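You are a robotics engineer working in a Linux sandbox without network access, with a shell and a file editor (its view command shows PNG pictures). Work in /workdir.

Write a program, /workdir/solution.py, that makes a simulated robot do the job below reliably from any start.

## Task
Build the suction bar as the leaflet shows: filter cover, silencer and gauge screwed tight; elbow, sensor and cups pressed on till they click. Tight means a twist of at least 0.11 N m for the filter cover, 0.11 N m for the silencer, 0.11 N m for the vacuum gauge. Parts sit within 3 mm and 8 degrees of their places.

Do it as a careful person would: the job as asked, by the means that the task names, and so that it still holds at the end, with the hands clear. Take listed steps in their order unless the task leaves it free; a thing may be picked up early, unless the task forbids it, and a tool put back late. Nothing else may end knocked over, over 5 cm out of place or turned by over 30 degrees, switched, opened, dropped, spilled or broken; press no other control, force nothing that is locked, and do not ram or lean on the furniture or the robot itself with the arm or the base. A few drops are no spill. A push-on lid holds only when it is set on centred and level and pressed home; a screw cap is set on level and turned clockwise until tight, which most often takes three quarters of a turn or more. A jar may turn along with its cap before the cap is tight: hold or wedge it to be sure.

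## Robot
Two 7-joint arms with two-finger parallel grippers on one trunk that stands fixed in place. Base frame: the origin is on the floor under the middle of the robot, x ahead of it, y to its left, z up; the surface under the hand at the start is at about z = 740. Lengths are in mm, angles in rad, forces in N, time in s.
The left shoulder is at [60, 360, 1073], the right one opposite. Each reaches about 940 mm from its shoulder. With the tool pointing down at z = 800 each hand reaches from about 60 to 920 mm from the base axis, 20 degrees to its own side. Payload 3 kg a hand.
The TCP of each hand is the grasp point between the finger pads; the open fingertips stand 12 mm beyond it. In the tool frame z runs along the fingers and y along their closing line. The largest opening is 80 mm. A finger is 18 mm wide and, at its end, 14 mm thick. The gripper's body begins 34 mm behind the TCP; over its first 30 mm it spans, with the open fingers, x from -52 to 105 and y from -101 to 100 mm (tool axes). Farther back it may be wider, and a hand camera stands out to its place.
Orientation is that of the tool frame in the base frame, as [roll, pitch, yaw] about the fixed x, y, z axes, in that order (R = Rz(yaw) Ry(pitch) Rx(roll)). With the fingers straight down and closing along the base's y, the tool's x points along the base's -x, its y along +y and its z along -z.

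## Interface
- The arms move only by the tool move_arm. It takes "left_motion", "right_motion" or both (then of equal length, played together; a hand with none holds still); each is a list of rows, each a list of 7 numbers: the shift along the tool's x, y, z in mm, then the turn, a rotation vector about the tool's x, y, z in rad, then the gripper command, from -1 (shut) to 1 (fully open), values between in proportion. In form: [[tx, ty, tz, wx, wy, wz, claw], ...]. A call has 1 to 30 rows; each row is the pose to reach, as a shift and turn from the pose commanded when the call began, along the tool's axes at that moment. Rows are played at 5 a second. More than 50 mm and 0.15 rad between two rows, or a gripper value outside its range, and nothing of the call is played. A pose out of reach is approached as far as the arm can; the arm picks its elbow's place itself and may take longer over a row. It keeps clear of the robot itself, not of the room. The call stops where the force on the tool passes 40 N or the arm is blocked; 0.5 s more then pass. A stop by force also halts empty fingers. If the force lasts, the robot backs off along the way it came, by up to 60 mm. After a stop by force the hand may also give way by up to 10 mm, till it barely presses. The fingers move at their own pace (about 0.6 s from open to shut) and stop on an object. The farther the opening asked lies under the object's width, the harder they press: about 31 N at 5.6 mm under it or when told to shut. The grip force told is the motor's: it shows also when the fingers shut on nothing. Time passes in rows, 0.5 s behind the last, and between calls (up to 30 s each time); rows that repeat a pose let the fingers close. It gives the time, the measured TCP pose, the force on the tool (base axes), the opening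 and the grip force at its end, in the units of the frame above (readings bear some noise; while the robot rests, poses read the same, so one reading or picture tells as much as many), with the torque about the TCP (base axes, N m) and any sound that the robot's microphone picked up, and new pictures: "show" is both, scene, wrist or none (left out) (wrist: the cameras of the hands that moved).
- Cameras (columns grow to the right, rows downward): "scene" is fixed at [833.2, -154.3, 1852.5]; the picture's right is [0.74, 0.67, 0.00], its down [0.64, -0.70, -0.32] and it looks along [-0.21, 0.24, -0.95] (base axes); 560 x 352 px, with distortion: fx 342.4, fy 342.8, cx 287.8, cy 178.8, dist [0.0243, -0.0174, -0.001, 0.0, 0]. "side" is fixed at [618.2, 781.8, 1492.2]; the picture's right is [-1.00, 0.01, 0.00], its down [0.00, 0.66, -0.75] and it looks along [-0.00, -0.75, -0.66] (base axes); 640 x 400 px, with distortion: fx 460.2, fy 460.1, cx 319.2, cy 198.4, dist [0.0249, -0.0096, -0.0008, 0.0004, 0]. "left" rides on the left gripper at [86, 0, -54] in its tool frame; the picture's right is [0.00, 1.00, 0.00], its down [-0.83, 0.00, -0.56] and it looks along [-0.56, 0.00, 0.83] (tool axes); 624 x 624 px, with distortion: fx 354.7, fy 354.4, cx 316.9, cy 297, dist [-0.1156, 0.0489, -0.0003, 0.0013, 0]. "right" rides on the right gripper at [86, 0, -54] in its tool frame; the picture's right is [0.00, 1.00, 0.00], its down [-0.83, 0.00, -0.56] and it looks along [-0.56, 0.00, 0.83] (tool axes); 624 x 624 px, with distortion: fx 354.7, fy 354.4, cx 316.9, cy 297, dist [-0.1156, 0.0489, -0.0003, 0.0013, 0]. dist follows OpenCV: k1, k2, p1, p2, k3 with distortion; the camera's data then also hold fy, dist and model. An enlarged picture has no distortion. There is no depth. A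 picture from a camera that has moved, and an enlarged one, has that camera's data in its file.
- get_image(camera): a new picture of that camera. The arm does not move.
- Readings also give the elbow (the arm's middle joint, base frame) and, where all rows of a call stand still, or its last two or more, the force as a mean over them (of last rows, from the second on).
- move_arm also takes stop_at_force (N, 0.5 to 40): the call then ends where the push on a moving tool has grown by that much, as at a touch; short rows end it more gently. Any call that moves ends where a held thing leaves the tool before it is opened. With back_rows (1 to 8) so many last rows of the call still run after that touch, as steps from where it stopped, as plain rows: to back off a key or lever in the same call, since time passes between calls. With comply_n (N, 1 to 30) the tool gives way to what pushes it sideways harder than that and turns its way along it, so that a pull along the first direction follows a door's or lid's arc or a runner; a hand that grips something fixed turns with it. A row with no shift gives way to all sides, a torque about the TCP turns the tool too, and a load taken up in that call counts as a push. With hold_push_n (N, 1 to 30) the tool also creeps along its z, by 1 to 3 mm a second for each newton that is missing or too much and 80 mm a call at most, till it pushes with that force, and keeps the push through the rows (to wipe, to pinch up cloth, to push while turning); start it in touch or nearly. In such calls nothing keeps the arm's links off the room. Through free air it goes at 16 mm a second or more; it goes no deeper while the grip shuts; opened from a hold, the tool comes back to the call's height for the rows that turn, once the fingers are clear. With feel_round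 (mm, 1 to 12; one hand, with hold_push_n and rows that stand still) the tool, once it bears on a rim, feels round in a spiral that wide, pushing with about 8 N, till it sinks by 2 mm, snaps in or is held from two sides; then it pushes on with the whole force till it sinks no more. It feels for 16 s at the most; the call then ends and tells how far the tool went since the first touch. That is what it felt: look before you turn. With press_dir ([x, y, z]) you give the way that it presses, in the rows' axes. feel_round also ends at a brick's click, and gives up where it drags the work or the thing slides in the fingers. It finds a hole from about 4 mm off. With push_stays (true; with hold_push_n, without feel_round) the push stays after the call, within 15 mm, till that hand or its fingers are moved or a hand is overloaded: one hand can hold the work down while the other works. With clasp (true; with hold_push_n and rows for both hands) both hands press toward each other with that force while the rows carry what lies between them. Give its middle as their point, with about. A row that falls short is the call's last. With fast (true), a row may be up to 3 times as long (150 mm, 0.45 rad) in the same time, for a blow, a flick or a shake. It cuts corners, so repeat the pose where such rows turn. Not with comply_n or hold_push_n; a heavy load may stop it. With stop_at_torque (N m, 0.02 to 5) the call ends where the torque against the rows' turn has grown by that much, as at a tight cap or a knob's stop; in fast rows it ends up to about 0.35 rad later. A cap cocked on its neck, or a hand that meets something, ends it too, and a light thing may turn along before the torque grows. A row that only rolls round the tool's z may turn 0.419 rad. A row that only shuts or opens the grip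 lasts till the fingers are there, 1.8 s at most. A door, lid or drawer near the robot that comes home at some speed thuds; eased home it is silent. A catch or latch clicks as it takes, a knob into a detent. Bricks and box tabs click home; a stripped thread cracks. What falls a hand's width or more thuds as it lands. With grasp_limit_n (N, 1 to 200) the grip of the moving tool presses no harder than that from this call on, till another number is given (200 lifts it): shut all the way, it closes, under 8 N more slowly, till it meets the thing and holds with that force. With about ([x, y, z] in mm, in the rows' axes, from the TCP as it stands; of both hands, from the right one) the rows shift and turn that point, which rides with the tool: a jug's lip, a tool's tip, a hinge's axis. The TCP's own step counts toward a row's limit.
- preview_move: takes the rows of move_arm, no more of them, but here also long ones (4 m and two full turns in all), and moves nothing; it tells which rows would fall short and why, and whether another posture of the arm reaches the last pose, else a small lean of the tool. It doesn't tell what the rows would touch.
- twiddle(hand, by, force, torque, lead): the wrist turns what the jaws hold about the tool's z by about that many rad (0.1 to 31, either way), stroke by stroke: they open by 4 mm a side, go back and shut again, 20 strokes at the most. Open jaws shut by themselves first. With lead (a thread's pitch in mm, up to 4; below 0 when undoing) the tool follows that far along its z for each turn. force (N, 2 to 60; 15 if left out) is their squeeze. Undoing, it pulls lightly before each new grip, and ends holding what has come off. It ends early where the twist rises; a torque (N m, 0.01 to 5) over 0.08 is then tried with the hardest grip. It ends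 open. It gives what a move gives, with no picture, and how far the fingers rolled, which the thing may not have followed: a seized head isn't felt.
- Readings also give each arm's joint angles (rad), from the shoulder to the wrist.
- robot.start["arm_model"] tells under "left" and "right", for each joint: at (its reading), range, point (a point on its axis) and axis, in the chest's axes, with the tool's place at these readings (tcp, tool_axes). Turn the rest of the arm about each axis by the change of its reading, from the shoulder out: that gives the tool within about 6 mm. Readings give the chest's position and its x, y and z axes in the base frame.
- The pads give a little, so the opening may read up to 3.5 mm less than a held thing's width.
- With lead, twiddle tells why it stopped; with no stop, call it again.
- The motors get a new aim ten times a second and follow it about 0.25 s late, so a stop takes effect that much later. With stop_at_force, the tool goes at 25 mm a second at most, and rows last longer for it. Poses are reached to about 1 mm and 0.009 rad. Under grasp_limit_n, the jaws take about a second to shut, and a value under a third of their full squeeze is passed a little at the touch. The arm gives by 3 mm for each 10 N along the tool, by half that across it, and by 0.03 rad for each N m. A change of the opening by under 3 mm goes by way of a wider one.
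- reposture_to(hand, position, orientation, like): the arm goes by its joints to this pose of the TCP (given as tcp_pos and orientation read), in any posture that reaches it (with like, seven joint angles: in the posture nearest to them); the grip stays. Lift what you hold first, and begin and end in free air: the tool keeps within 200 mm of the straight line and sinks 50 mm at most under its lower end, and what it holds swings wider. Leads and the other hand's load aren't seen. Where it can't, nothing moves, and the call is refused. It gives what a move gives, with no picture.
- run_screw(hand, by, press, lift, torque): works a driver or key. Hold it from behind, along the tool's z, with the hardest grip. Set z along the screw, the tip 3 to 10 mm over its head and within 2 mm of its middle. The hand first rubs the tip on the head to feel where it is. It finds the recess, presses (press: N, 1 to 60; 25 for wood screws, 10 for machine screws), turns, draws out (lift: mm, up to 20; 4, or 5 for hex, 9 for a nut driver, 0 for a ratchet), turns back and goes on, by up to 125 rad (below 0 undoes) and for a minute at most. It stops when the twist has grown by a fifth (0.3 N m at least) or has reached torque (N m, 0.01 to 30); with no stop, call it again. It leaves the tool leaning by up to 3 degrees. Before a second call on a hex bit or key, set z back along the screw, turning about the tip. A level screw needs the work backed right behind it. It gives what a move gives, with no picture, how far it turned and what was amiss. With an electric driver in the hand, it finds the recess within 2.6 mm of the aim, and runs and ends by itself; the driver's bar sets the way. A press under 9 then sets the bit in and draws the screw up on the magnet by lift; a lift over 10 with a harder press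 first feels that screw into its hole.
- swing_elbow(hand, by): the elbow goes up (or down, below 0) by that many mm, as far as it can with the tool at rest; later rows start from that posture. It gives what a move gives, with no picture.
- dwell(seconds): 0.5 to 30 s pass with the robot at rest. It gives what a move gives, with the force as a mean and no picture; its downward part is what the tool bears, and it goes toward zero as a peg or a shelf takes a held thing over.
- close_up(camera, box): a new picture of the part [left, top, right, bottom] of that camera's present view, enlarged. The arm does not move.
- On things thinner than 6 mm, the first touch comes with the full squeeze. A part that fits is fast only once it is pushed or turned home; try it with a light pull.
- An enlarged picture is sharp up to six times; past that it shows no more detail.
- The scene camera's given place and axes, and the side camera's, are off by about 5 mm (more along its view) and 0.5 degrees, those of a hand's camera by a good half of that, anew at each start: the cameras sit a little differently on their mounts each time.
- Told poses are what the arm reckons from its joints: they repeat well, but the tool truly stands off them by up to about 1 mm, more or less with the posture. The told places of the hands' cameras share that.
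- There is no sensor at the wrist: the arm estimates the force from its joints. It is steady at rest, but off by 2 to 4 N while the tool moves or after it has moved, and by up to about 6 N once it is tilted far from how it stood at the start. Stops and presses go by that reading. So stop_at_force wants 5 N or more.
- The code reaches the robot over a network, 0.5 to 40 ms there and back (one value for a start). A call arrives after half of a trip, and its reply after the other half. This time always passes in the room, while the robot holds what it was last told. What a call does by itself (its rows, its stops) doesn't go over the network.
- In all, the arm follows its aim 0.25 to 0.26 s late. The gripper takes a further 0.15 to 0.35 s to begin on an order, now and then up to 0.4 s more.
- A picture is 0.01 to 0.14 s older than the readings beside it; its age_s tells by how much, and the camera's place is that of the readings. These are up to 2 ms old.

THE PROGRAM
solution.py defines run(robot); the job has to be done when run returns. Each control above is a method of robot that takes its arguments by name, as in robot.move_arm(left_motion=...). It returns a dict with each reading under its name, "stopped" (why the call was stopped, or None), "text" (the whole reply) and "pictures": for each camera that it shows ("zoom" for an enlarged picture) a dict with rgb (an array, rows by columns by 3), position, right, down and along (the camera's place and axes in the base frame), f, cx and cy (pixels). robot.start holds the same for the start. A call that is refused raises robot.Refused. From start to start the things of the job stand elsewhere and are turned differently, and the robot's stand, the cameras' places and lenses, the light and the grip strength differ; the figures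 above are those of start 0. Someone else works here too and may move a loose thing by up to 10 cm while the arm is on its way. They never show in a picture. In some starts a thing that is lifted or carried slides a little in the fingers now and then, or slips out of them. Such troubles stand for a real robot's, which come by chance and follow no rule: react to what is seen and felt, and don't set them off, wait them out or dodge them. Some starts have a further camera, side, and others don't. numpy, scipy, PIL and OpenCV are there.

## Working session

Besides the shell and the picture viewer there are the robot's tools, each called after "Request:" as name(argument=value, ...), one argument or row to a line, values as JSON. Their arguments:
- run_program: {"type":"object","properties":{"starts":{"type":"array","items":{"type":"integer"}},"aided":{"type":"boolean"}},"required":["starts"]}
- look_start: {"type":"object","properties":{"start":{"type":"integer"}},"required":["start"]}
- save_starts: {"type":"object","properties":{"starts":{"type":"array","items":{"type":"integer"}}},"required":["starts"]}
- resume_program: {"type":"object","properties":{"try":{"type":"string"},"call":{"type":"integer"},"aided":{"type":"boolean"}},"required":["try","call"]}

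Start 0 reads:
clock: 0.0
left_tcp_pos: [564.0, 406.9, 1047.0]
left_orientation: [-3.142, 0.0, 3.141]
left_contact_force: [0.0, 0.0, 0.0]
left_moment: [0.0, 0.0, 0.0]
left_gripper_width: 80.1
left_gripper_force: 0.0
left_joint angles: [-0.063, -0.098, -0.03, 2.248, -0.003, 0.991, -0.091]
left_elbow: [111.0, 366.0, 1395.9]
right_tcp_pos: [660.3, -160.5, 1119.2]
right_orientation: [-3.141, 0.002, 3.14]
right_contact_force: [0.0, 0.0, 0.0]
right_moment: [0.0, 0.0, 0.0]
right_gripper_width: 80.1
right_gripper_force: 0.0
right_joint angles: [0.257, 0.234, 0.073, 1.639, -0.019, 1.269, 0.333]
right_elbow: [205.8, -315.0, 1360.9]
chest position: [0.0, -0.1, 1072.8]
chest axes: [[1.0, -0.0004, 0.0], [0.0004, 1.0, 0.0], [0.0, 0.0, 1.0]]
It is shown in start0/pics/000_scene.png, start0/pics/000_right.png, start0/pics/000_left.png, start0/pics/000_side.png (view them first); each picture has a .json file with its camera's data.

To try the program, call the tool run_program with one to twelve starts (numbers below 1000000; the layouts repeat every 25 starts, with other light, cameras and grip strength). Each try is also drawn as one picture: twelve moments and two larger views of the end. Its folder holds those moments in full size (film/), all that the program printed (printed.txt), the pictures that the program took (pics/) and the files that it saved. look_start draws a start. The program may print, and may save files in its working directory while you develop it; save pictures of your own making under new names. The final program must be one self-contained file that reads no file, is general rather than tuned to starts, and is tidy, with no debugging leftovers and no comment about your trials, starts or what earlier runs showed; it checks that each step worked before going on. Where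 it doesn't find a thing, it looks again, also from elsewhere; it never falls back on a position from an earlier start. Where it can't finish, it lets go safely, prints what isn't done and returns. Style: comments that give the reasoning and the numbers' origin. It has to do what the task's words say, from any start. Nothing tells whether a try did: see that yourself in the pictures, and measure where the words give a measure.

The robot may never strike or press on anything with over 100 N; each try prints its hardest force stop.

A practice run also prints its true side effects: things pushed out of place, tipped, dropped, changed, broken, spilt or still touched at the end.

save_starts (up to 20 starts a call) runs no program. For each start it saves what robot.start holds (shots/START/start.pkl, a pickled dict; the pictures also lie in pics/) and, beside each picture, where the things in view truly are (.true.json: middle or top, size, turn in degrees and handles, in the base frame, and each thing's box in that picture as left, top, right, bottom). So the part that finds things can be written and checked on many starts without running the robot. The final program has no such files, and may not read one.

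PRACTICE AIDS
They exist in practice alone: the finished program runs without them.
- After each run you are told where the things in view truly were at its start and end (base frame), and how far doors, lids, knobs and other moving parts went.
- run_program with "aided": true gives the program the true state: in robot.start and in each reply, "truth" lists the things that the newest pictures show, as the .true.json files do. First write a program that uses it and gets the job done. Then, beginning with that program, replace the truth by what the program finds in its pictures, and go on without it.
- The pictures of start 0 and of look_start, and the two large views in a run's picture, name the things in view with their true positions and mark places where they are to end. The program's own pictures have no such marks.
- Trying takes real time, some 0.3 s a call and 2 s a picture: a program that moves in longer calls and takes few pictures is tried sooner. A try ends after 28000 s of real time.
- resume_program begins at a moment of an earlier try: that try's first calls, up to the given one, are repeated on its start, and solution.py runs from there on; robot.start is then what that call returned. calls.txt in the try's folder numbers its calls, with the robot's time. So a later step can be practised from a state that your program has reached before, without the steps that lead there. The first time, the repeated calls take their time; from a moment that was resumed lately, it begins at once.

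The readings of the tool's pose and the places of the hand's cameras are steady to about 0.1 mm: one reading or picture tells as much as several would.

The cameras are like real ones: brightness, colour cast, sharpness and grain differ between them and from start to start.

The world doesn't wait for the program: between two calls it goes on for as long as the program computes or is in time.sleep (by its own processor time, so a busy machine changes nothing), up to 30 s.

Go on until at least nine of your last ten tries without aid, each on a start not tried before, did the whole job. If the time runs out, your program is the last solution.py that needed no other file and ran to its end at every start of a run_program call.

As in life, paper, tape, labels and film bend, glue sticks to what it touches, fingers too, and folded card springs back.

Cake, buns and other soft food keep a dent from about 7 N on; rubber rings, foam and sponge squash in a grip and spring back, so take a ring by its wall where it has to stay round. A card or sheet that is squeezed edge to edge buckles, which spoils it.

```bash
cd /workdir; ls -laR . | head -50; cat start0/pics/*.json; nproc; free -g; python3 -c "import cv2, scipy, numpy; print(cv2.__version__, scipy.__version__, numpy.__version__)"
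```

```text
.:
total 16
drwxr-xr-x  4 agent agent 4096 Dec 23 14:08 .
drwxr-xr-x 22 root  root  4096 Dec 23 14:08 ..
drwxr-xr-x  2 agent agent 4096 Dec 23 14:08 pics
drwxr-xr-x  3 agent agent 4096 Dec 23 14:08 start0

./pics:
total 8
drwxr-xr-x 2 agent agent 4096 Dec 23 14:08 .
drwxr-xr-x 4 agent agent 4096 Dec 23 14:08 ..

./start0:
total 12
drwxr-xr-x 3 agent agent 4096 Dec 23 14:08 .
drwxr-xr-x 4 agent agent 4096 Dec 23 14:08 ..
drwxr-xr-x 2 agent agent 4096 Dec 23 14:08 pics

./start0/pics:
total 1604
drwxr-xr-x 2 agent agent   4096 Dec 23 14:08 .
drwxr-xr-x 3 agent agent   4096 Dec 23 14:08 ..
-rw-r--r-- 1 agent agent    274 Jan  1  1970 000_left.json
-rw-r--r-- 1 agent agent 392433 Jan  1  1970 000_left.png
-rw-r--r-- 1 agent agent    273 Jan  1  1970 000_right.json
-rw-r--r-- 1 agent agent 523228 Jan  1  1970 000_right.png
-rw-r--r-- 1 agent agent    270 Jan  1  1970 000_scene.json
-rw-r--r-- 1 agent agent 283889 Jan  1  1970 000_scene.png
-rw-r--r-- 1 agent agent    268 Jan  1  1970 000_side.json
-rw-r--r-- 1 agent agent 410195 Jan  1  1970 000_side.png
{"position": [478.2, 405.9, 1100.8], "right": [-0.0005, 1.0, -0.0005], "down": [0.8273, 0.0007, 0.5618], "along": [0.5618, -0.0002, -0.8274], "f": 354.7, "cx": 316.9, "cy": 297.0, "fy": 354.4, "dist": [-0.1156, 0.0489, -0.0003, 0.0013, 0], "model": "radial", "age_s": 0.032}{"position": [573.2, -160.3, 1172.7], "right": [0.0005, 1.0, -0.0015], "down": [0.8264, 0.0004, 0.5631], "along": [0.5631, -0.0015, -0.8264], "f": 354.7, "cx": 316.9, "cy": 297.0, "fy": 354.4, "dist": [-0.1156, 0.0489, -0.0003, 0.0013, 0], "model": "radial", "age_s": 0.04}{"position": [833.2, -154.3, 1852.5], "right": [0.7409, 0.6717, 0.0], "down": [0.6368, -0.7024, -0.3182], "along": [-0.2137, 0.2357, -0.948], "f": 342.4, "cx": 287.8, "cy": 178.8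, "fy": 342.8, "dist": [0.0243, -0.0174, -0.001, 0.0, 0], "model": "radial", "age_s": 0.024}{"position": [618.2, 781.8, 1492.2], "right": [-1.0, 0.0057, 0.0], "down": [0.0038, 0.658, -0.753], "along": [-0.0043, -0.753, -0.658], "f": 460.2, "cx": 319.2, "cy": 198.4, "fy": 460.1, "dist": [0.0249, -0.0096, -0.0008, 0.0004, 0], "model": "radial", "age_s": 0.046}2
               total        used        free      shared  buff/cache   available
Mem:               3           0           3           0           0           3
Swap:              0           0           0
4.12.0 1.16.1 2.3.5
```

View /workdir/start0/pics/000_scene.png

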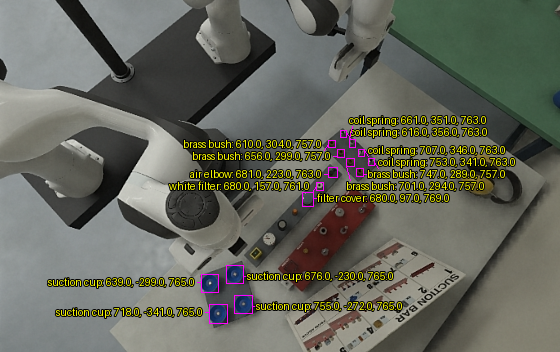

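View /workdir/start0/pics/000_right.png

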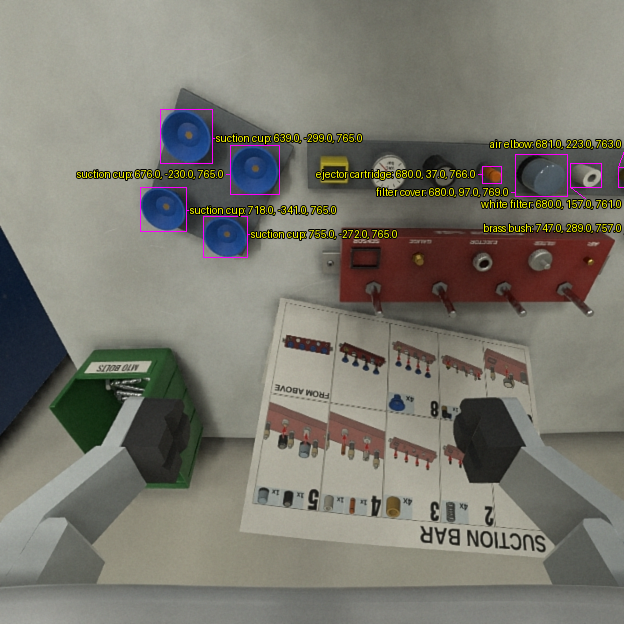

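View /workdir/start0/pics/000_left.png

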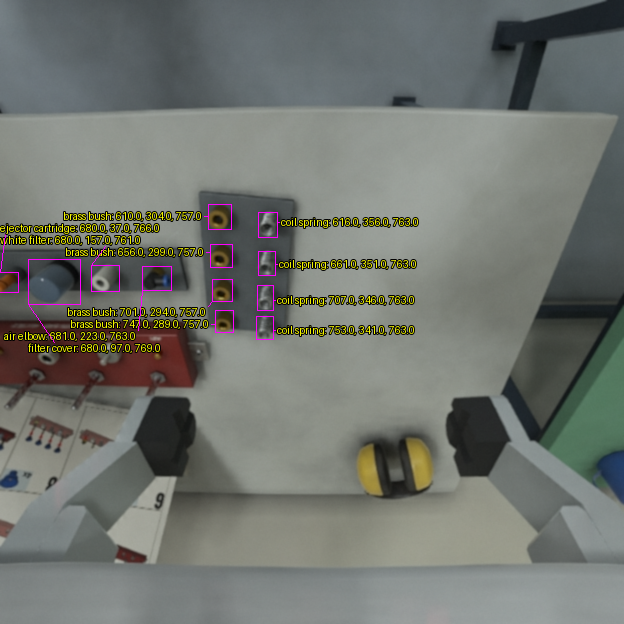

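View /workdir/start0/pics/000_side.png

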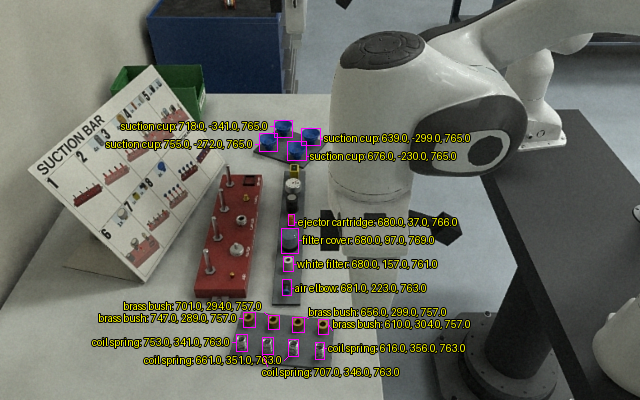

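Request:
save_starts(
  starts=[0,1,2,3,4,5,6,7,8,9,10,11],
)

```text
shots/0: start.pkl, pics/000_scene.true.json, pics/000_right.true.json, pics/000_left.true.json, pics/000_side.true.json
shots/1: start.pkl, pics/000_scene.true.json, pics/000_right.true.json, pics/000_left.true.json, pics/000_side.true.json
shots/2: start.pkl, pics/000_scene.true.json, pics/000_right.true.json, pics/000_left.true.json, pics/000_side.true.json
shots/3: start.pkl, pics/000_scene.true.json, pics/000_right.true.json, pics/000_left.true.json, pics/000_side.true.json
shots/4: start.pkl, pics/000_scene.true.json, pics/000_right.true.json, pics/000_left.true.json, pics/000_side.true.json
shots/5: start.pkl, pics/000_scene.true.json, pics/000_right.true.json, pics/000_left.true.json, pics/000_side.true.json
shots/6: start.pkl, pics/000_scene.true.json, pics/000_right.true.json, pics/000_left.true.json, pics/000_side.true.json
shots/7: start.pkl, pics/000_scene.true.json, pics/000_right.true.json, pics/000_left.true.json, pics/000_side.true.json
shots/8: start.pkl, pics/000_scene.true.json, pics/000_right.true.json, pics/000_left.true.json, pics/000_side.true.json
shots/9: start.pkl, pics/000_scene.true.json, pics/000_right.true.json, pics/000_left.true.json, pics/000_side.true.json
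shots/10: start.pkl, pics/000_scene.true.json, pics/000_right.true.json, pics/000_left.true.json, pics/000_side.true.json
shots/11: start.pkl, pics/000_scene.true.json, pics/000_right.true.json, pics/000_left.true.json, pics/000_side.true.json
```

```bash
cd /workdir; ls -R shots/0 shots/1; for f in shots/0/pics/*.true.json; do echo $f; cat $f; echo; done; python3 -c "
import pickle
s=pickle.load(open('shots/0/start.pkl','rb'))
for k,v in s.items():
    if k=='pictures':
        for c,p in v.items(): print(c,{a:(b if a!='rgb' else b.shape) for a,b in p.items()})
    else: print(k,v)
"
```

```text
shots/0:
pics
start.pkl

shots/0/pics:
000_left.json
000_left.png
000_left.true.json
000_right.json
000_right.png
000_right.true.json
000_scene.json
000_scene.png
000_scene.true.json
000_side.json
000_side.png
000_side.true.json

shots/1:
pics
start.pkl

shots/1/pics:
000_left.json
000_left.png
000_left.true.json
000_right.json
000_right.png
000_right.true.json
000_scene.json
000_scene.png
000_scene.true.json
000_side.json
000_side.png
000_side.true.json
shots/0/pics/000_left.true.json
{"time_s": 0.0, "things": [{"name": "coil spring", "centre": [616.0, 356.0, 763.0], "size": [17.0, 16.0, 30.0], "yaw": -96.0, "tilt": 0, "foot_top_z": [748.0, 778.0], "box": [258, 212, 277, 237]}, {"name": "brass bush", "centre": [610.0, 304.0, 757.0], "size": [20.0, 19.0, 18.0], "yaw": -96.0, "tilt": 0, "foot_top_z": [748.0, 766.0], "box": [208, 204, 231, 229]}, {"name": "coil spring", "centre": [661.0, 351.0, 763.0], "size": [17.0, 16.0, 30.0], "yaw": -96.0, "tilt": 0, "foot_top_z": [748.0, 778.0], "box": [258, 251, 275, 275]}, {"name": "brass bush", "centre": [656.0, 299.0, 757.0], "size": [20.0, 19.0, 18.0], "yaw": -96.0, "tilt": 0, "foot_top_z": [748.0, 766.0], "box": [210, 244, 232, 267]},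 {"name": "coil spring", "centre": [707.0, 346.0, 763.0], "size": [17.0, 16.0, 30.0], "yaw": -96.0, "tilt": 0, "foot_top_z": [748.0, 778.0], "box": [257, 285, 273, 310]}, {"name": "brass bush", "centre": [701.0, 294.0, 757.0], "size": [20.0, 19.0, 18.0], "yaw": -96.0, "tilt": 0, "foot_top_z": [748.0, 766.0], "box": [212, 279, 232, 301]}, {"name": "coil spring", "centre": [753.0, 341.0, 763.0], "size": [17.0, 16.0, 30.0], "yaw": -96.0, "tilt": 0, "foot_top_z": [748.0, 778.0], "box": [256, 316, 273, 339]}, {"name": "brass bush", "centre": [747.0, 289.0, 757.0], "size": [20.0, 19.0, 18.0], "yaw": -96.0, "tilt": 0, "foot_top_z": [748.0, 766.0], "box": [215, 310, 233, 332]}, {"name": "white filter", "centre": [680.0, 157.0, 761.0], "size": [20.0, 19.0, 26.0], "yaw": -90.0, "tilt": 0, "foot_top_z": [748.0, 774.0], "box": [91, 265, 119, 291]}, {"name": "ejector cartridge", "centre": [680.0, 37.0, 766.0], "size": [12.0, 12.0, 36.0], "yaw": -90.0, "tilt": 0, "foot_top_z": [748.0, 784.0], "box": [-7, 272, 18, 292]}, {"name": "suction cup", "centre": [676.0, -230.0, 765.0], "size": [52.0, 52.0, 35.0], "yaw": -118.0, "tilt": 0, "foot_top_z": [748.0, 783.0]}, {"name": "suction cup", "centre": [755.0, -272.0, 765.0], "size": [52.0, 52.0, 35.0], "yaw": -118.0, "tilt": 0, "foot_top_z": [748.0, 783.0]}, {"name": "suction cup", "centre": [639.0, -299.0, 765.0], "size": [52.0, 52.0, 35.0], "yaw": -118.0, "tilt": 0, "foot_top_z": [748.0, 783.0]}, {"name": "suction cup", "centre": [718.0, -341.0, 765.0], "size": [52.0, 52.0, 35.0], "yaw": -118.0, "tilt": 0, "foot_top_z": [748.0, 783.0]}, {"name": "air elbow", "centre": [681.0, 223.0, 763.0], "size": [28.0, 16.0, 30.0], "yaw": -90.0, "tilt": 0, "foot_top_z": [748.0, 778.0], "box": [142, 266, 171, 290]}, {"name": "filter cover", "centre": [680.0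, 97.0, 769.0], "size": [37.0, 36.0, 43.0], "yaw": -90.0, "tilt": 0, "foot_top_z": [748.0, 791.0], "box": [28, 259, 80, 304]}]}
shots/0/pics/000_right.true.json
{"time_s": 0.0, "things": [{"name": "coil spring", "centre": [616.0, 356.0, 763.0], "size": [17.0, 16.0, 30.0], "yaw": -96.0, "tilt": 0, "foot_top_z": [748.0, 778.0]}, {"name": "brass bush", "centre": [610.0, 304.0, 757.0], "size": [20.0, 19.0, 18.0], "yaw": -96.0, "tilt": 0, "foot_top_z": [748.0, 766.0]}, {"name": "coil spring", "centre": [661.0, 351.0, 763.0], "size": [17.0, 16.0, 30.0], "yaw": -96.0, "tilt": 0, "foot_top_z": [748.0, 778.0]}, {"name": "brass bush", "centre": [656.0, 299.0, 757.0], "size": [20.0, 19.0, 18.0], "yaw": -96.0, "tilt": 0, "foot_top_z": [748.0, 766.0]}, {"name": "coil spring", "centre": [707.0, 346.0, 763.0], "size": [17.0, 16.0, 30.0], "yaw": -96.0, "tilt": 0, "foot_top_z": [748.0, 778.0]}, {"name": "brass bush", "centre": [701.0, 294.0, 757.0], "size": [20.0, 19.0, 18.0], "yaw": -96.0, "tilt": 0, "foot_top_z": [748.0, 766.0]}, {"name": "coil spring", "centre": [753.0, 341.0, 763.0], "size": [17.0, 16.0, 30.0], "yaw": -96.0, "tilt": 0, "foot_top_z": [748.0, 778.0]}, {"name": "brass bush", "centre": [747.0, 289.0, 757.0], "size": [20.0, 19.0, 18.0], "yaw": -96.0, "tilt": 0, "foot_top_z": [748.0, 766.0], "box": [643, 220, 650, 233]}, {"name": "white filter", "centre": [680.0, 157.0, 761.0], "size": [20.0, 19.0, 26.0], "yaw": -90.0, "tilt": 0, "foot_top_z": [748.0, 774.0], "box": [570, 163, 601, 187]}, {"name": "ejector cartridge", "centre": [680.0, 37.0, 766.0], "size": [12.0, 12.0, 36.0], "yaw": -90.0, "tilt": 0, "foot_top_z": [748.0, 784.0], "box": [482, 166, 501, 183]}, {"name": "suction cup", "centre": [676.0, -230.0, 765.0], "size": [52.0, 52.0, 35.0], "yaw": -118.0, "tilt": 0, "foot_top_z":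 [748.0, 783.0], "box": [230, 145, 279, 194]}, {"name": "suction cup", "centre": [755.0, -272.0, 765.0], "size": [52.0, 52.0, 35.0], "yaw": -118.0, "tilt": 0, "foot_top_z": [748.0, 783.0], "box": [203, 216, 247, 257]}, {"name": "suction cup", "centre": [639.0, -299.0, 765.0], "size": [52.0, 52.0, 35.0], "yaw": -118.0, "tilt": 0, "foot_top_z": [748.0, 783.0], "box": [160, 109, 212, 163]}, {"name": "suction cup", "centre": [718.0, -341.0, 765.0], "size": [52.0, 52.0, 35.0], "yaw": -118.0, "tilt": 0, "foot_top_z": [748.0, 783.0], "box": [140, 187, 186, 231]}, {"name": "air elbow", "centre": [681.0, 223.0, 763.0], "size": [28.0, 16.0, 30.0], "yaw": -90.0, "tilt": 0, "foot_top_z": [748.0, 778.0], "box": [618, 167, 650, 187]}, {"name": "filter cover", "centre": [680.0, 97.0, 769.0], "size": [37.0, 36.0, 43.0], "yaw": -90.0, "tilt": 0, "foot_top_z": [748.0, 791.0], "box": [515, 154, 567, 196]}]}
shots/0/pics/000_scene.true.json
{"time_s": 0.0, "things": [{"name": "coil spring", "centre": [616.0, 356.0, 763.0], "size": [17.0, 16.0, 30.0], "yaw": -96.0, "tilt": 0, "foot_top_z": [748.0, 778.0], "box": [340, 130, 346, 137]}, {"name": "brass bush", "centre": [610.0, 304.0, 757.0], "size": [20.0, 19.0, 18.0], "yaw": -96.0, "tilt": 0, "foot_top_z": [748.0, 766.0], "box": [328, 140, 335, 147]}, {"name": "coil spring", "centre": [661.0, 351.0, 763.0], "size": [17.0, 16.0, 30.0], "yaw": -96.0, "tilt": 0, "foot_top_z": [748.0, 778.0], "box": [349, 139, 355, 147]}, {"name": "brass bush", "centre": [656.0, 299.0, 757.0], "size": [20.0, 19.0, 18.0], "yaw": -96.0, "tilt": 0, "foot_top_z": [748.0, 766.0], "box": [337, 149, 344, 157]}, {"name": "coil spring", "centre": [707.0, 346.0, 763.0], "size": [17.0, 16.0, 30.0], "yaw": -96.0, "tilt": 0, "foot_top_z": [748.0, 778.0], "box": [358, 149, 364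, 156]}, {"name": "brass bush", "centre": [701.0, 294.0, 757.0], "size": [20.0, 19.0, 18.0], "yaw": -96.0, "tilt": 0, "foot_top_z": [748.0, 766.0], "box": [346, 158, 354, 166]}, {"name": "coil spring", "centre": [753.0, 341.0, 763.0], "size": [17.0, 16.0, 30.0], "yaw": -96.0, "tilt": 0, "foot_top_z": [748.0, 778.0], "box": [368, 158, 374, 165]}, {"name": "brass bush", "centre": [747.0, 289.0, 757.0], "size": [20.0, 19.0, 18.0], "yaw": -96.0, "tilt": 0, "foot_top_z": [748.0, 766.0], "box": [356, 168, 363, 176]}, {"name": "white filter", "centre": [680.0, 157.0, 761.0], "size": [20.0, 19.0, 26.0], "yaw": -90.0, "tilt": 0, "foot_top_z": [748.0, 774.0], "box": [316, 182, 323, 190]}, {"name": "ejector cartridge", "centre": [680.0, 37.0, 766.0], "size": [12.0, 12.0, 36.0], "yaw": -90.0, "tilt": 0, "foot_top_z": [748.0, 784.0]}, {"name": "suction cup", "centre": [676.0, -230.0, 765.0], "size": [52.0, 52.0, 35.0], "yaw": -118.0, "tilt": 0, "foot_top_z": [748.0, 783.0], "box": [226, 265, 243, 283]}, {"name": "suction cup", "centre": [755.0, -272.0, 765.0], "size": [52.0, 52.0, 35.0], "yaw": -118.0, "tilt": 0, "foot_top_z": [748.0, 783.0], "box": [234, 295, 252, 313]}, {"name": "suction cup", "centre": [639.0, -299.0, 765.0], "size": [52.0, 52.0, 35.0], "yaw": -118.0, "tilt": 0, "foot_top_z": [748.0, 783.0], "box": [201, 274, 218, 292]}, {"name": "suction cup", "centre": [718.0, -341.0, 765.0], "size": [52.0, 52.0, 35.0], "yaw": -118.0, "tilt": 0, "foot_top_z": [748.0, 783.0], "box": [209, 304, 227, 323]}, {"name": "air elbow", "centre": [681.0, 223.0, 763.0], "size": [28.0, 16.0, 30.0], "yaw": -90.0, "tilt": 0, "foot_top_z": [748.0, 778.0], "box": [328, 167, 337, 177]}, {"name": "filter cover", "centre": [680.0, 97.0, 769.0], "size": [37.0, 36.0, 43.0], "yaw": -90.0, "tilt": 0, "foot_top_z":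 [748.0, 791.0], "box": [302, 192, 313, 206]}]}
shots/0/pics/000_side.true.json
{"time_s": 0.0, "things": [{"name": "coil spring", "centre": [616.0, 356.0, 763.0], "size": [17.0, 16.0, 30.0], "yaw": -96.0, "tilt": 0, "foot_top_z": [748.0, 778.0], "box": [315, 342, 324, 359]}, {"name": "brass bush", "centre": [610.0, 304.0, 757.0], "size": [20.0, 19.0, 18.0], "yaw": -96.0, "tilt": 0, "foot_top_z": [748.0, 766.0], "box": [318, 319, 328, 334]}, {"name": "coil spring", "centre": [661.0, 351.0, 763.0], "size": [17.0, 16.0, 30.0], "yaw": -96.0, "tilt": 0, "foot_top_z": [748.0, 778.0], "box": [288, 339, 298, 356]}, {"name": "brass bush", "centre": [656.0, 299.0, 757.0], "size": [20.0, 19.0, 18.0], "yaw": -96.0, "tilt": 0, "foot_top_z": [748.0, 766.0], "box": [292, 317, 304, 332]}, {"name": "coil spring", "centre": [707.0, 346.0, 763.0], "size": [17.0, 16.0, 30.0], "yaw": -96.0, "tilt": 0, "foot_top_z": [748.0, 778.0], "box": [262, 337, 273, 354]}, {"name": "brass bush", "centre": [701.0, 294.0, 757.0], "size": [20.0, 19.0, 18.0], "yaw": -96.0, "tilt": 0, "foot_top_z": [748.0, 766.0], "box": [268, 315, 279, 329]}, {"name": "coil spring", "centre": [753.0, 341.0, 763.0], "size": [17.0, 16.0, 30.0], "yaw": -96.0, "tilt": 0, "foot_top_z": [748.0, 778.0], "box": [236, 334, 247, 351]}, {"name": "brass bush", "centre": [747.0, 289.0, 757.0], "size": [20.0, 19.0, 18.0], "yaw": -96.0, "tilt": 0, "foot_top_z": [748.0, 766.0], "box": [243, 312, 255, 327]}, {"name": "white filter", "centre": [680.0, 157.0, 761.0], "size": [20.0, 19.0, 26.0], "yaw": -90.0, "tilt": 0, "foot_top_z": [748.0, 774.0], "box": [283, 256, 293, 271]}, {"name": "ejector cartridge", "centre": [680.0, 37.0, 766.0], "size": [12.0, 12.0, 36.0], "yaw": -90.0, "tilt": 0, "foot_top_z": [748.0, 784.0], "box": [288, 214, 294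, 225]}, {"name": "suction cup", "centre": [676.0, -230.0, 765.0], "size": [52.0, 52.0, 35.0], "yaw": -118.0, "tilt": 0, "foot_top_z": [748.0, 783.0], "box": [287, 141, 306, 160]}, {"name": "suction cup", "centre": [755.0, -272.0, 765.0], "size": [52.0, 52.0, 35.0], "yaw": -118.0, "tilt": 0, "foot_top_z": [748.0, 783.0], "box": [259, 133, 277, 151]}, {"name": "suction cup", "centre": [639.0, -299.0, 765.0], "size": [52.0, 52.0, 35.0], "yaw": -118.0, "tilt": 0, "foot_top_z": [748.0, 783.0], "box": [301, 128, 320, 145]}, {"name": "suction cup", "centre": [718.0, -341.0, 765.0], "size": [52.0, 52.0, 35.0], "yaw": -118.0, "tilt": 0, "foot_top_z": [748.0, 783.0], "box": [274, 120, 292, 137]}, {"name": "air elbow", "centre": [681.0, 223.0, 763.0], "size": [28.0, 16.0, 30.0], "yaw": -90.0, "tilt": 0, "foot_top_z": [748.0, 778.0], "box": [282, 279, 291, 295]}, {"name": "filter cover", "centre": [680.0, 97.0, 769.0], "size": [37.0, 36.0, 43.0], "yaw": -90.0, "tilt": 0, "foot_top_z": [748.0, 791.0], "box": [281, 228, 298, 253]}]}
stopped None
text clock: 0.0
left_tcp_pos: [564.0, 406.9, 1047.0]
left_orientation: [-3.142, 0.0, 3.141]
left_contact_force: [0.0, 0.0, 0.0]
left_moment: [0.0, 0.0, 0.0]
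left_gripper_width: 80.1
left_gripper_force: 0.0
left_joint angles: [-0.063, -0.098, -0.03, 2.248, -0.003, 0.991, -0.091]
left_elbow: [111.0, 366.0, 1395.9]
right_tcp_pos: [660.3, -160.5, 1119.2]
right_orientation: [-3.141, 0.002, 3.14]
right_contact_force: [0.0, 0.0, 0.0]
right_moment: [0.0, 0.0, 0.0]
right_gripper_width: 80.1
right_gripper_force: 0.0
right_joint angles: [0.257, 0.234, 0.073, 1.639, -0.019, 1.269, 0.333]
right_elbow: [205.8, -315.0, 1360.9]
chest position: [0.0, -0.1, 1072.8]
chest axes: [[1.0, -0.0004, 0.0], [0.0004, 1.0, 0.0], [0.0, 0.0, 1.0]]
clock 0.0
left_tcp_pos [564.0, 406.9, 1047.0]
left_orientation [-3.142, 0.0, 3.141]
left_contact_force [0.0, 0.0, 0.0]
left_moment [0.0, 0.0, 0.0]
left_gripper_width 80.1
left_gripper_force 0.0
left_joint angles [-0.063, -0.098, -0.03, 2.248, -0.003, 0.991, -0.091]
left_elbow [111.0, 366.0, 1395.9]
right_tcp_pos [660.3, -160.5, 1119.2]
right_orientation [-3.141, 0.002, 3.14]
right_contact_force [0.0, 0.0, 0.0]
right_moment [0.0, 0.0, 0.0]
right_gripper_width 80.1
right_gripper_force 0.0
right_joint angles [0.257, 0.234, 0.073, 1.639, -0.019, 1.269, 0.333]
right_elbow [205.8, -315.0, 1360.9]
chest position [0.0, -0.1, 1072.8]
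chest axes [[1.0, -0.0004, 0.0], [0.0004, 1.0, 0.0], [0.0, 0.0, 1.0]]
scene {'position': array([ 833.2, -154.3, 1852.5]), 'right': array([0.7409, 0.6717, 0.    ]), 'down': array([ 0.6368, -0.7024, -0.3182]), 'along': array([-0.2137,  0.2357, -0.948 ]), 'f': 342.4, 'cx': 287.8, 'cy': 178.8, 'fy': 342.8, 'dist': array([ 0.0243, -0.0174, -0.001 ,  0.    ,  0.    ]), 'model': 'radial', 'age_s': 0.024, 'rgb': (352, 560, 3)}
right {'position': array([ 573.2, -160.3, 1172.7]), 'right': array([ 5.0e-04,  1.0e+00, -1.5e-03]), 'down': array([8.264e-01, 4.000e-04, 5.631e-01]), 'along': array([ 0.5631, -0.0015, -0.8264]), 'f': 354.7, 'cx': 316.9, 'cy': 297.0, 'fy': 354.4, 'dist': array([-0.1156,  0.0489, -0.0003,  0.0013,  0.    ]), 'model': 'radial', 'age_s': 0.04, 'rgb': (624, 624, 3)}
left {'position': array([ 478.2,  405.9, 1100.8]), 'right': array([-5.e-04,  1.e+00, -5.e-04]), 'down': array([8.273e-01, 7.000e-04, 5.618e-01]), 'along': array([ 5.618e-01, -2.000e-04, -8.274e-01]), 'f': 354.7, 'cx': 316.9, 'cy': 297.0, 'fy': 354.4, 'dist': array([-0.1156,  0.0489, -0.0003,  0.0013,  0.    ]), 'model': 'radial', 'age_s': 0.032, 'rgb': (624, 624, 3)}
side {'position': array([ 618.2,  781.8, 1492.2]), 'right': array([-1.    ,  0.0057,  0.    ]), 'down': array([ 0.0038,  0.658 , -0.753 ]), 'along': array([-0.0043, -0.753 , -0.658 ]), 'f': 460.2, 'cx': 319.2, 'cy': 198.4, 'fy': 460.1, 'dist': array([ 0.0249, -0.0096, -0.0008,  0.0004,  0.    ]), 'model': 'radial', 'age_s': 0.046, 'rgb': (400, 640, 3)}
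arm_model {'left': {'at': [-0.06213, -0.09704, -0.03037, 2.24816, -0.00349, 0.99065, -0.09058], 'range': [[-2.86234, 2.86234], [-1.72788, 1.72788], [-2.86234, 2.86234], [0.10472, 3.03687], [-2.86234, 2.86234], [-0.57596, 3.12414], [-3.64774, 2.07694]], 'point': [[60.0, 360.0, 0.0], [60.0, 360.0, 0.0], [29.4, 358.1, 314.5], [111.2, 365.7, 322.5], [476.0, 399.1, 181.0], [476.0, 399.1, 181.0], [563.7, 407.0, 74.0]], 'axis': [[0.0, 0.0, -1.0], [-0.0621, 0.9981, 0.0], [0.0968, 0.006, -0.9953], [-0.0923, 0.9957, -0.003], [-0.8329, -0.0755, 0.5482], [-0.0903, 0.9959, 0.0], [0.0, 0.0, 1.0]], 'slides': [False, False, False, False, False, False, False], 'tcp': [563.7, 407.0, -26.0], 'tool_axes': [[-1.0, 0.0001, 0.0], [0.0001, 1.0, 0.0], [0.0, 0.0, -1.0]]}, 'right': {'at': [0.25691, 0.23335, 0.07261, 1.63939, -0.01868, 1.26833, 0.33406], 'range': [[-2.86234, 2.86234], [-1.72788, 1.72788], [-2.86234, 2.86234], [0.10472, 3.03687], [-2.86234, 2.86234], [-0.57596, 3.12414], [-3.64774, 2.07694]], 'point': [[60.0, -360.0, 0.0], [60.0, -360.0, 0.0], [130.7, -341.4, 307.4], [206.6, -315.3, 288.4], [576.8, -189.0, 253.2], [576.8, -189.0, 253.2], [660.1, -160.3, 146.3]], 'axis': [[0.0, 0.0, 1.0], [-0.254, 0.9672, 0.0], [0.2237, 0.0587, 0.9729], [-0.3216, 0.9467, 0.0168], [0.9026, 0.3118, -0.2968], [-0.3268, 0.9451, -0.001], [0.0014, -0.0006, -1.0]], 'slides': [False, False, False, False, False, False, False], 'tcp': [660.3, -160.3, 46.3], 'tool_axes': [[-1.0, 0.0011, -0.0014], [0.0011, 1.0, -0.0006], [0.0014, -0.0006, -1.0]]}}
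```

Request:
save_starts(
  starts=[12,13,14,15,16,17,18,19,20,21,22,23,24],
)

```text
shots/12: start.pkl, pics/000_scene.true.json, pics/000_right.true.json, pics/000_left.true.json, pics/000_side.true.json
shots/13: start.pkl, pics/000_scene.true.json, pics/000_right.true.json, pics/000_left.true.json, pics/000_side.true.json
shots/14: start.pkl, pics/000_scene.true.json, pics/000_right.true.json, pics/000_left.true.json, pics/000_side.true.json
shots/15: start.pkl, pics/000_scene.true.json, pics/000_right.true.json, pics/000_left.true.json, pics/000_side.true.json
shots/16: start.pkl, pics/000_scene.true.json, pics/000_right.true.json, pics/000_left.true.json, pics/000_side.true.json
shots/17: start.pkl, pics/000_scene.true.json, pics/000_right.true.json, pics/000_left.true.json, pics/000_side.true.json
shots/18: start.pkl, pics/000_scene.true.json, pics/000_right.true.json, pics/000_left.true.json, pics/000_side.true.json
shots/19: start.pkl, pics/000_scene.true.json, pics/000_right.true.json, pics/000_left.true.json, pics/000_side.true.json
shots/20: start.pkl, pics/000_scene.true.json, pics/000_right.true.json, pics/000_left.true.json, pics/000_side.true.json
shots/21: start.pkl, pics/000_scene.true.json, pics/000_right.true.json, pics/000_left.true.json, pics/000_side.true.json
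shots/22: start.pkl, pics/000_scene.true.json, pics/000_right.true.json, pics/000_left.true.json, pics/000_side.true.json
shots/23: start.pkl, pics/000_scene.true.json, pics/000_right.true.json, pics/000_left.true.json, pics/000_side.true.json
shots/24: start.pkl, pics/000_scene.true.json, pics/000_right.true.json, pics/000_left.true.json, pics/000_side.true.json
```

```bash
cd /workdir; mkdir -p tmp; cat > tmp/mont.py <<'E'
import pickle, numpy as np, cv2, json
ims=[]
for s in range(25):
    d=pickle.load(open(f'shots/{s}/start.pkl','rb'))
    im=d['pictures']['scene']['rgb'][:,:,::-1].copy()
    print(s, im.shape, d['pictures']['right']['rgb'].shape, list(d['pictures']), d['left_tcp_pos'], d['right_tcp_pos'], d['chest position'], d['pictures']['scene']['position'], d['pictures']['right']['f'], d['left_orientation'], d['right_orientation'])
    im=cv2.resize(im,(560,352))
    cv2.putText(im,str(s),(5,25),0,0.8,(0,255,255),2)
    ims.append(im)
for k in range(3):
    sub=ims[k*9:k*9+9]
    while len(sub)<9: sub.append(np.zeros_like(ims[0]))
    cv2.imwrite(f'tmp/m{k}.png',np.vstack([np.hstack(sub[i*3:i*3+3]) for i in range(3)]))
E
python3 tmp/mont.py
```

```text
0 (352, 560, 3) (624, 624, 3) ['scene', 'right', 'left', 'side'] [564.0, 406.9, 1047.0] [660.3, -160.5, 1119.2] [0.0, -0.1, 1072.8] [ 833.2 -154.3 1852.5] 354.7 [-3.142, 0.0, 3.141] [-3.141, 0.002, 3.14]
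1 (352, 560, 3) (624, 624, 3) ['scene', 'right', 'left', 'side'] [577.1, 352.5, 1096.0] [406.2, -58.6, 1082.0] [0.0, 0.2, 1073.1] [ 438.9   65.4 1808.2] 354.7 [-3.141, 0.0, -3.141] [3.142, 0.0, -3.142]
2 (352, 560, 3) (624, 624, 3) ['scene', 'right', 'left', 'side'] [577.7, 391.6, 1078.4] [669.8, -155.6, 1073.1] [0.0, -0.0, 1073.0] [ 352.8  -52.2 1787. ] 354.7 [-3.141, 0.0, 3.14] [3.14, -0.002, 3.141]
3 (352, 560, 3) (624, 624, 3) ['scene', 'right', 'left', 'side'] [513.0, 280.9, 1115.9] [594.2, -120.0, 1021.4] [0.1, -0.0, 1073.3] [ 486.   280.3 1795.8] 354.7 [-3.141, 0.0, 3.141] [3.14, 0.0, 3.138]
4 (352, 560, 3) (624, 624, 3) ['scene', 'right', 'left', 'side'] [427.7, 300.4, 1124.6] [605.4, -210.6, 1049.0] [-0.0, 0.1, 1072.8] [ 502.    64.7 1824.3] 354.7 [3.142, 0.0, 3.141] [3.141, 0.0, 3.141]
5 (352, 560, 3) (624, 624, 3) ['scene', 'right', 'left', 'side'] [534.8, 316.5, 1067.6] [634.3, -181.2, 1066.6] [0.1, 0.1, 1073.0] [ 376.4  424.5 2131.2] 354.7 [3.141, 0.0, 3.141] [3.141, 0.0, -3.141]
6 (352, 560, 3) (624, 624, 3) ['scene', 'right', 'left', 'side'] [432.5, 316.2, 1081.4] [595.0, -186.8, 1088.0] [-0.1, -0.0, 1073.1] [ 431.   210.1 1803.7] 354.7 [3.141, 0.002, 3.14] [3.141, 0.0, -3.142]
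7 (352, 560, 3) (624, 624, 3) ['scene', 'right', 'left', 'side'] [543.4, 298.6, 1042.8] [585.4, -183.4, 1073.0] [0.2, 0.1, 1072.9] [ 507.7  135.7 1811. ] 354.7 [3.142, 0.0, 3.14] [-3.142, 0.0, 3.14]
8 (352, 560, 3) (624, 624, 3) ['scene', 'right', 'left', 'side'] [492.9, 315.3, 1087.4] [495.4, -156.8, 1022.1] [0.1, 0.1, 1073.0] [ 440.5   23.2 1802.6] 354.7 [3.141, 0.0, 3.141] [-3.142, 0.0, -3.142]
9 (352, 560, 3) (624, 624, 3) ['scene', 'right', 'left', 'side'] [460.0, 278.0, 1096.2] [478.4, -81.5, 1044.0] [0.1, -0.1, 1072.9] [ 757.1  -26.9 1844.8] 354.7 [-3.141, 0.0, -3.141] [-3.141, 0.0, 3.141]
10 (352, 560, 3) (624, 624, 3) ['scene', 'right', 'left', 'side'] [326.4, 684.6, 1027.1] [518.5, -118.2, 1120.2] [0.1, 0.0, 1073.0] [ 397.9  407.8 1950.8] 354.7 [3.141, 0.0, -3.141] [-3.141, 0.002, 3.142]
11 (352, 560, 3) (624, 624, 3) ['scene', 'right', 'left', 'side'] [573.2, 340.1, 1058.9] [496.8, -166.9, 1031.6] [0.1, 0.1, 1073.1] [ 417.2  -49.2 1797.6] 354.7 [-3.142, 0.0, 3.141] [3.142, 0.0, -3.141]
12 (352, 560, 3) (624, 624, 3) ['scene', 'right', 'left', 'side'] [434.4, 326.3, 1074.5] [663.2, -194.7, 1100.6] [-0.0, -0.0, 1073.1] [ 401.9  190.5 1784.6] 354.7 [-3.141, 0.0, -3.141] [3.142, 0.0, 3.14]
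13 (352, 560, 3) (624, 624, 3) ['scene', 'right', 'left', 'side'] [459.0, 272.7, 1102.3] [594.0, -186.3, 1063.6] [-0.3, -0.0, 1072.9] [ 300.7  287.3 2171.9] 354.7 [3.142, 0.0, 3.14] [-3.142, 0.0, 3.14]
14 (352, 560, 3) (624, 624, 3) ['scene', 'right', 'left', 'side'] [574.3, 333.9, 1107.3] [654.0, -159.6, 1102.5] [0.1, 0.0, 1073.0] [ 680.5  340.9 1756. ] 354.7 [3.142, -0.002, -3.141] [-3.142, 0.0, 3.142]
15 (352, 560, 3) (624, 624, 3) ['scene', 'right', 'left', 'side'] [486.4, 296.9, 1121.3] [613.9, -181.9, 1073.3] [0.0, -0.1, 1073.0] [ 476.5  211.4 1789.3] 354.7 [-3.142, 0.001, 3.14] [3.141, 0.0, 3.14]
16 (352, 560, 3) (624, 624, 3) ['scene', 'right', 'left', 'side'] [452.7, 333.3, 1030.0] [501.9, -180.9, 1035.9] [0.0, -0.1, 1072.9] [1098.5  593.8 1499.9] 354.7 [-3.141, 0.0, 3.14] [3.142, 0.0, 3.141]
17 (352, 560, 3) (624, 624, 3) ['scene', 'right', 'left', 'side'] [511.8, 385.5, 1083.5] [628.6, -123.1, 1018.8] [-0.2, -0.0, 1072.9] [ 701.9  128.5 1831.8] 354.7 [3.141, 0.002, -3.141] [-3.142, 0.0, 3.141]
18 (352, 560, 3) (624, 624, 3) ['scene', 'right', 'left', 'side'] [479.6, 275.1, 1094.4] [573.7, -136.9, 1103.5] [0.0, -0.0, 1072.9] [ 517.8  154.  1808.8] 354.7 [-3.141, 0.0, 3.14] [3.141, 0.0, 3.14]
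19 (352, 560, 3) (624, 624, 3) ['scene', 'right', 'left', 'side'] [489.1, 262.5, 1120.5] [618.0, -130.0, 1048.3] [0.0, -0.0, 1072.9] [ 815.7   74.6 1830.7] 354.7 [3.141, 0.0, 3.142] [3.142, 0.0, 3.141]
20 (352, 560, 3) (624, 624, 3) ['scene', 'right', 'left', 'side'] [554.6, 388.5, 1095.0] [624.8, -163.3, 1024.9] [-0.1, -0.0, 1073.1] [ 492.   121.5 1802.6] 354.7 [3.14, 0.0, -3.14] [3.14, 0.0, 3.142]
21 (352, 560, 3) (624, 624, 3) ['scene', 'right', 'left', 'side'] [471.6, 282.0, 1062.2] [617.7, -110.8, 1055.2] [0.0, -0.0, 1073.1] [ 906.4 -137.4 1815.6] 354.7 [-3.142, 0.0, 3.139] [-3.14, 0.002, -3.142]
22 (352, 560, 3) (624, 624, 3) ['scene', 'right', 'left', 'side'] [472.6, 326.0, 1121.0] [688.3, -125.3, 1060.3] [-0.0, -0.1, 1073.0] [ 423.5  249.7 1788.8] 354.7 [3.142, 0.002, 3.141] [3.141, 0.0, -3.142]
23 (352, 560, 3) (624, 624, 3) ['scene', 'right', 'left', 'side'] [578.0, 381.4, 1103.9] [607.2, -204.4, 1111.2] [0.0, 0.1, 1072.9] [ 769.4   -3.8 1880.6] 354.7 [3.142, 0.0, 3.14] [3.142, 0.0, 3.142]
24 (352, 560, 3) (624, 624, 3) ['scene', 'right', 'left', 'side'] [566.1, 405.7, 1105.8] [562.8, -144.5, 1025.5] [0.0, -0.0, 1073.1] [ 441.6  229.2 1772.1] 354.7 [-3.141, 0.0, -3.141] [3.141, 0.0, 3.141]
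```

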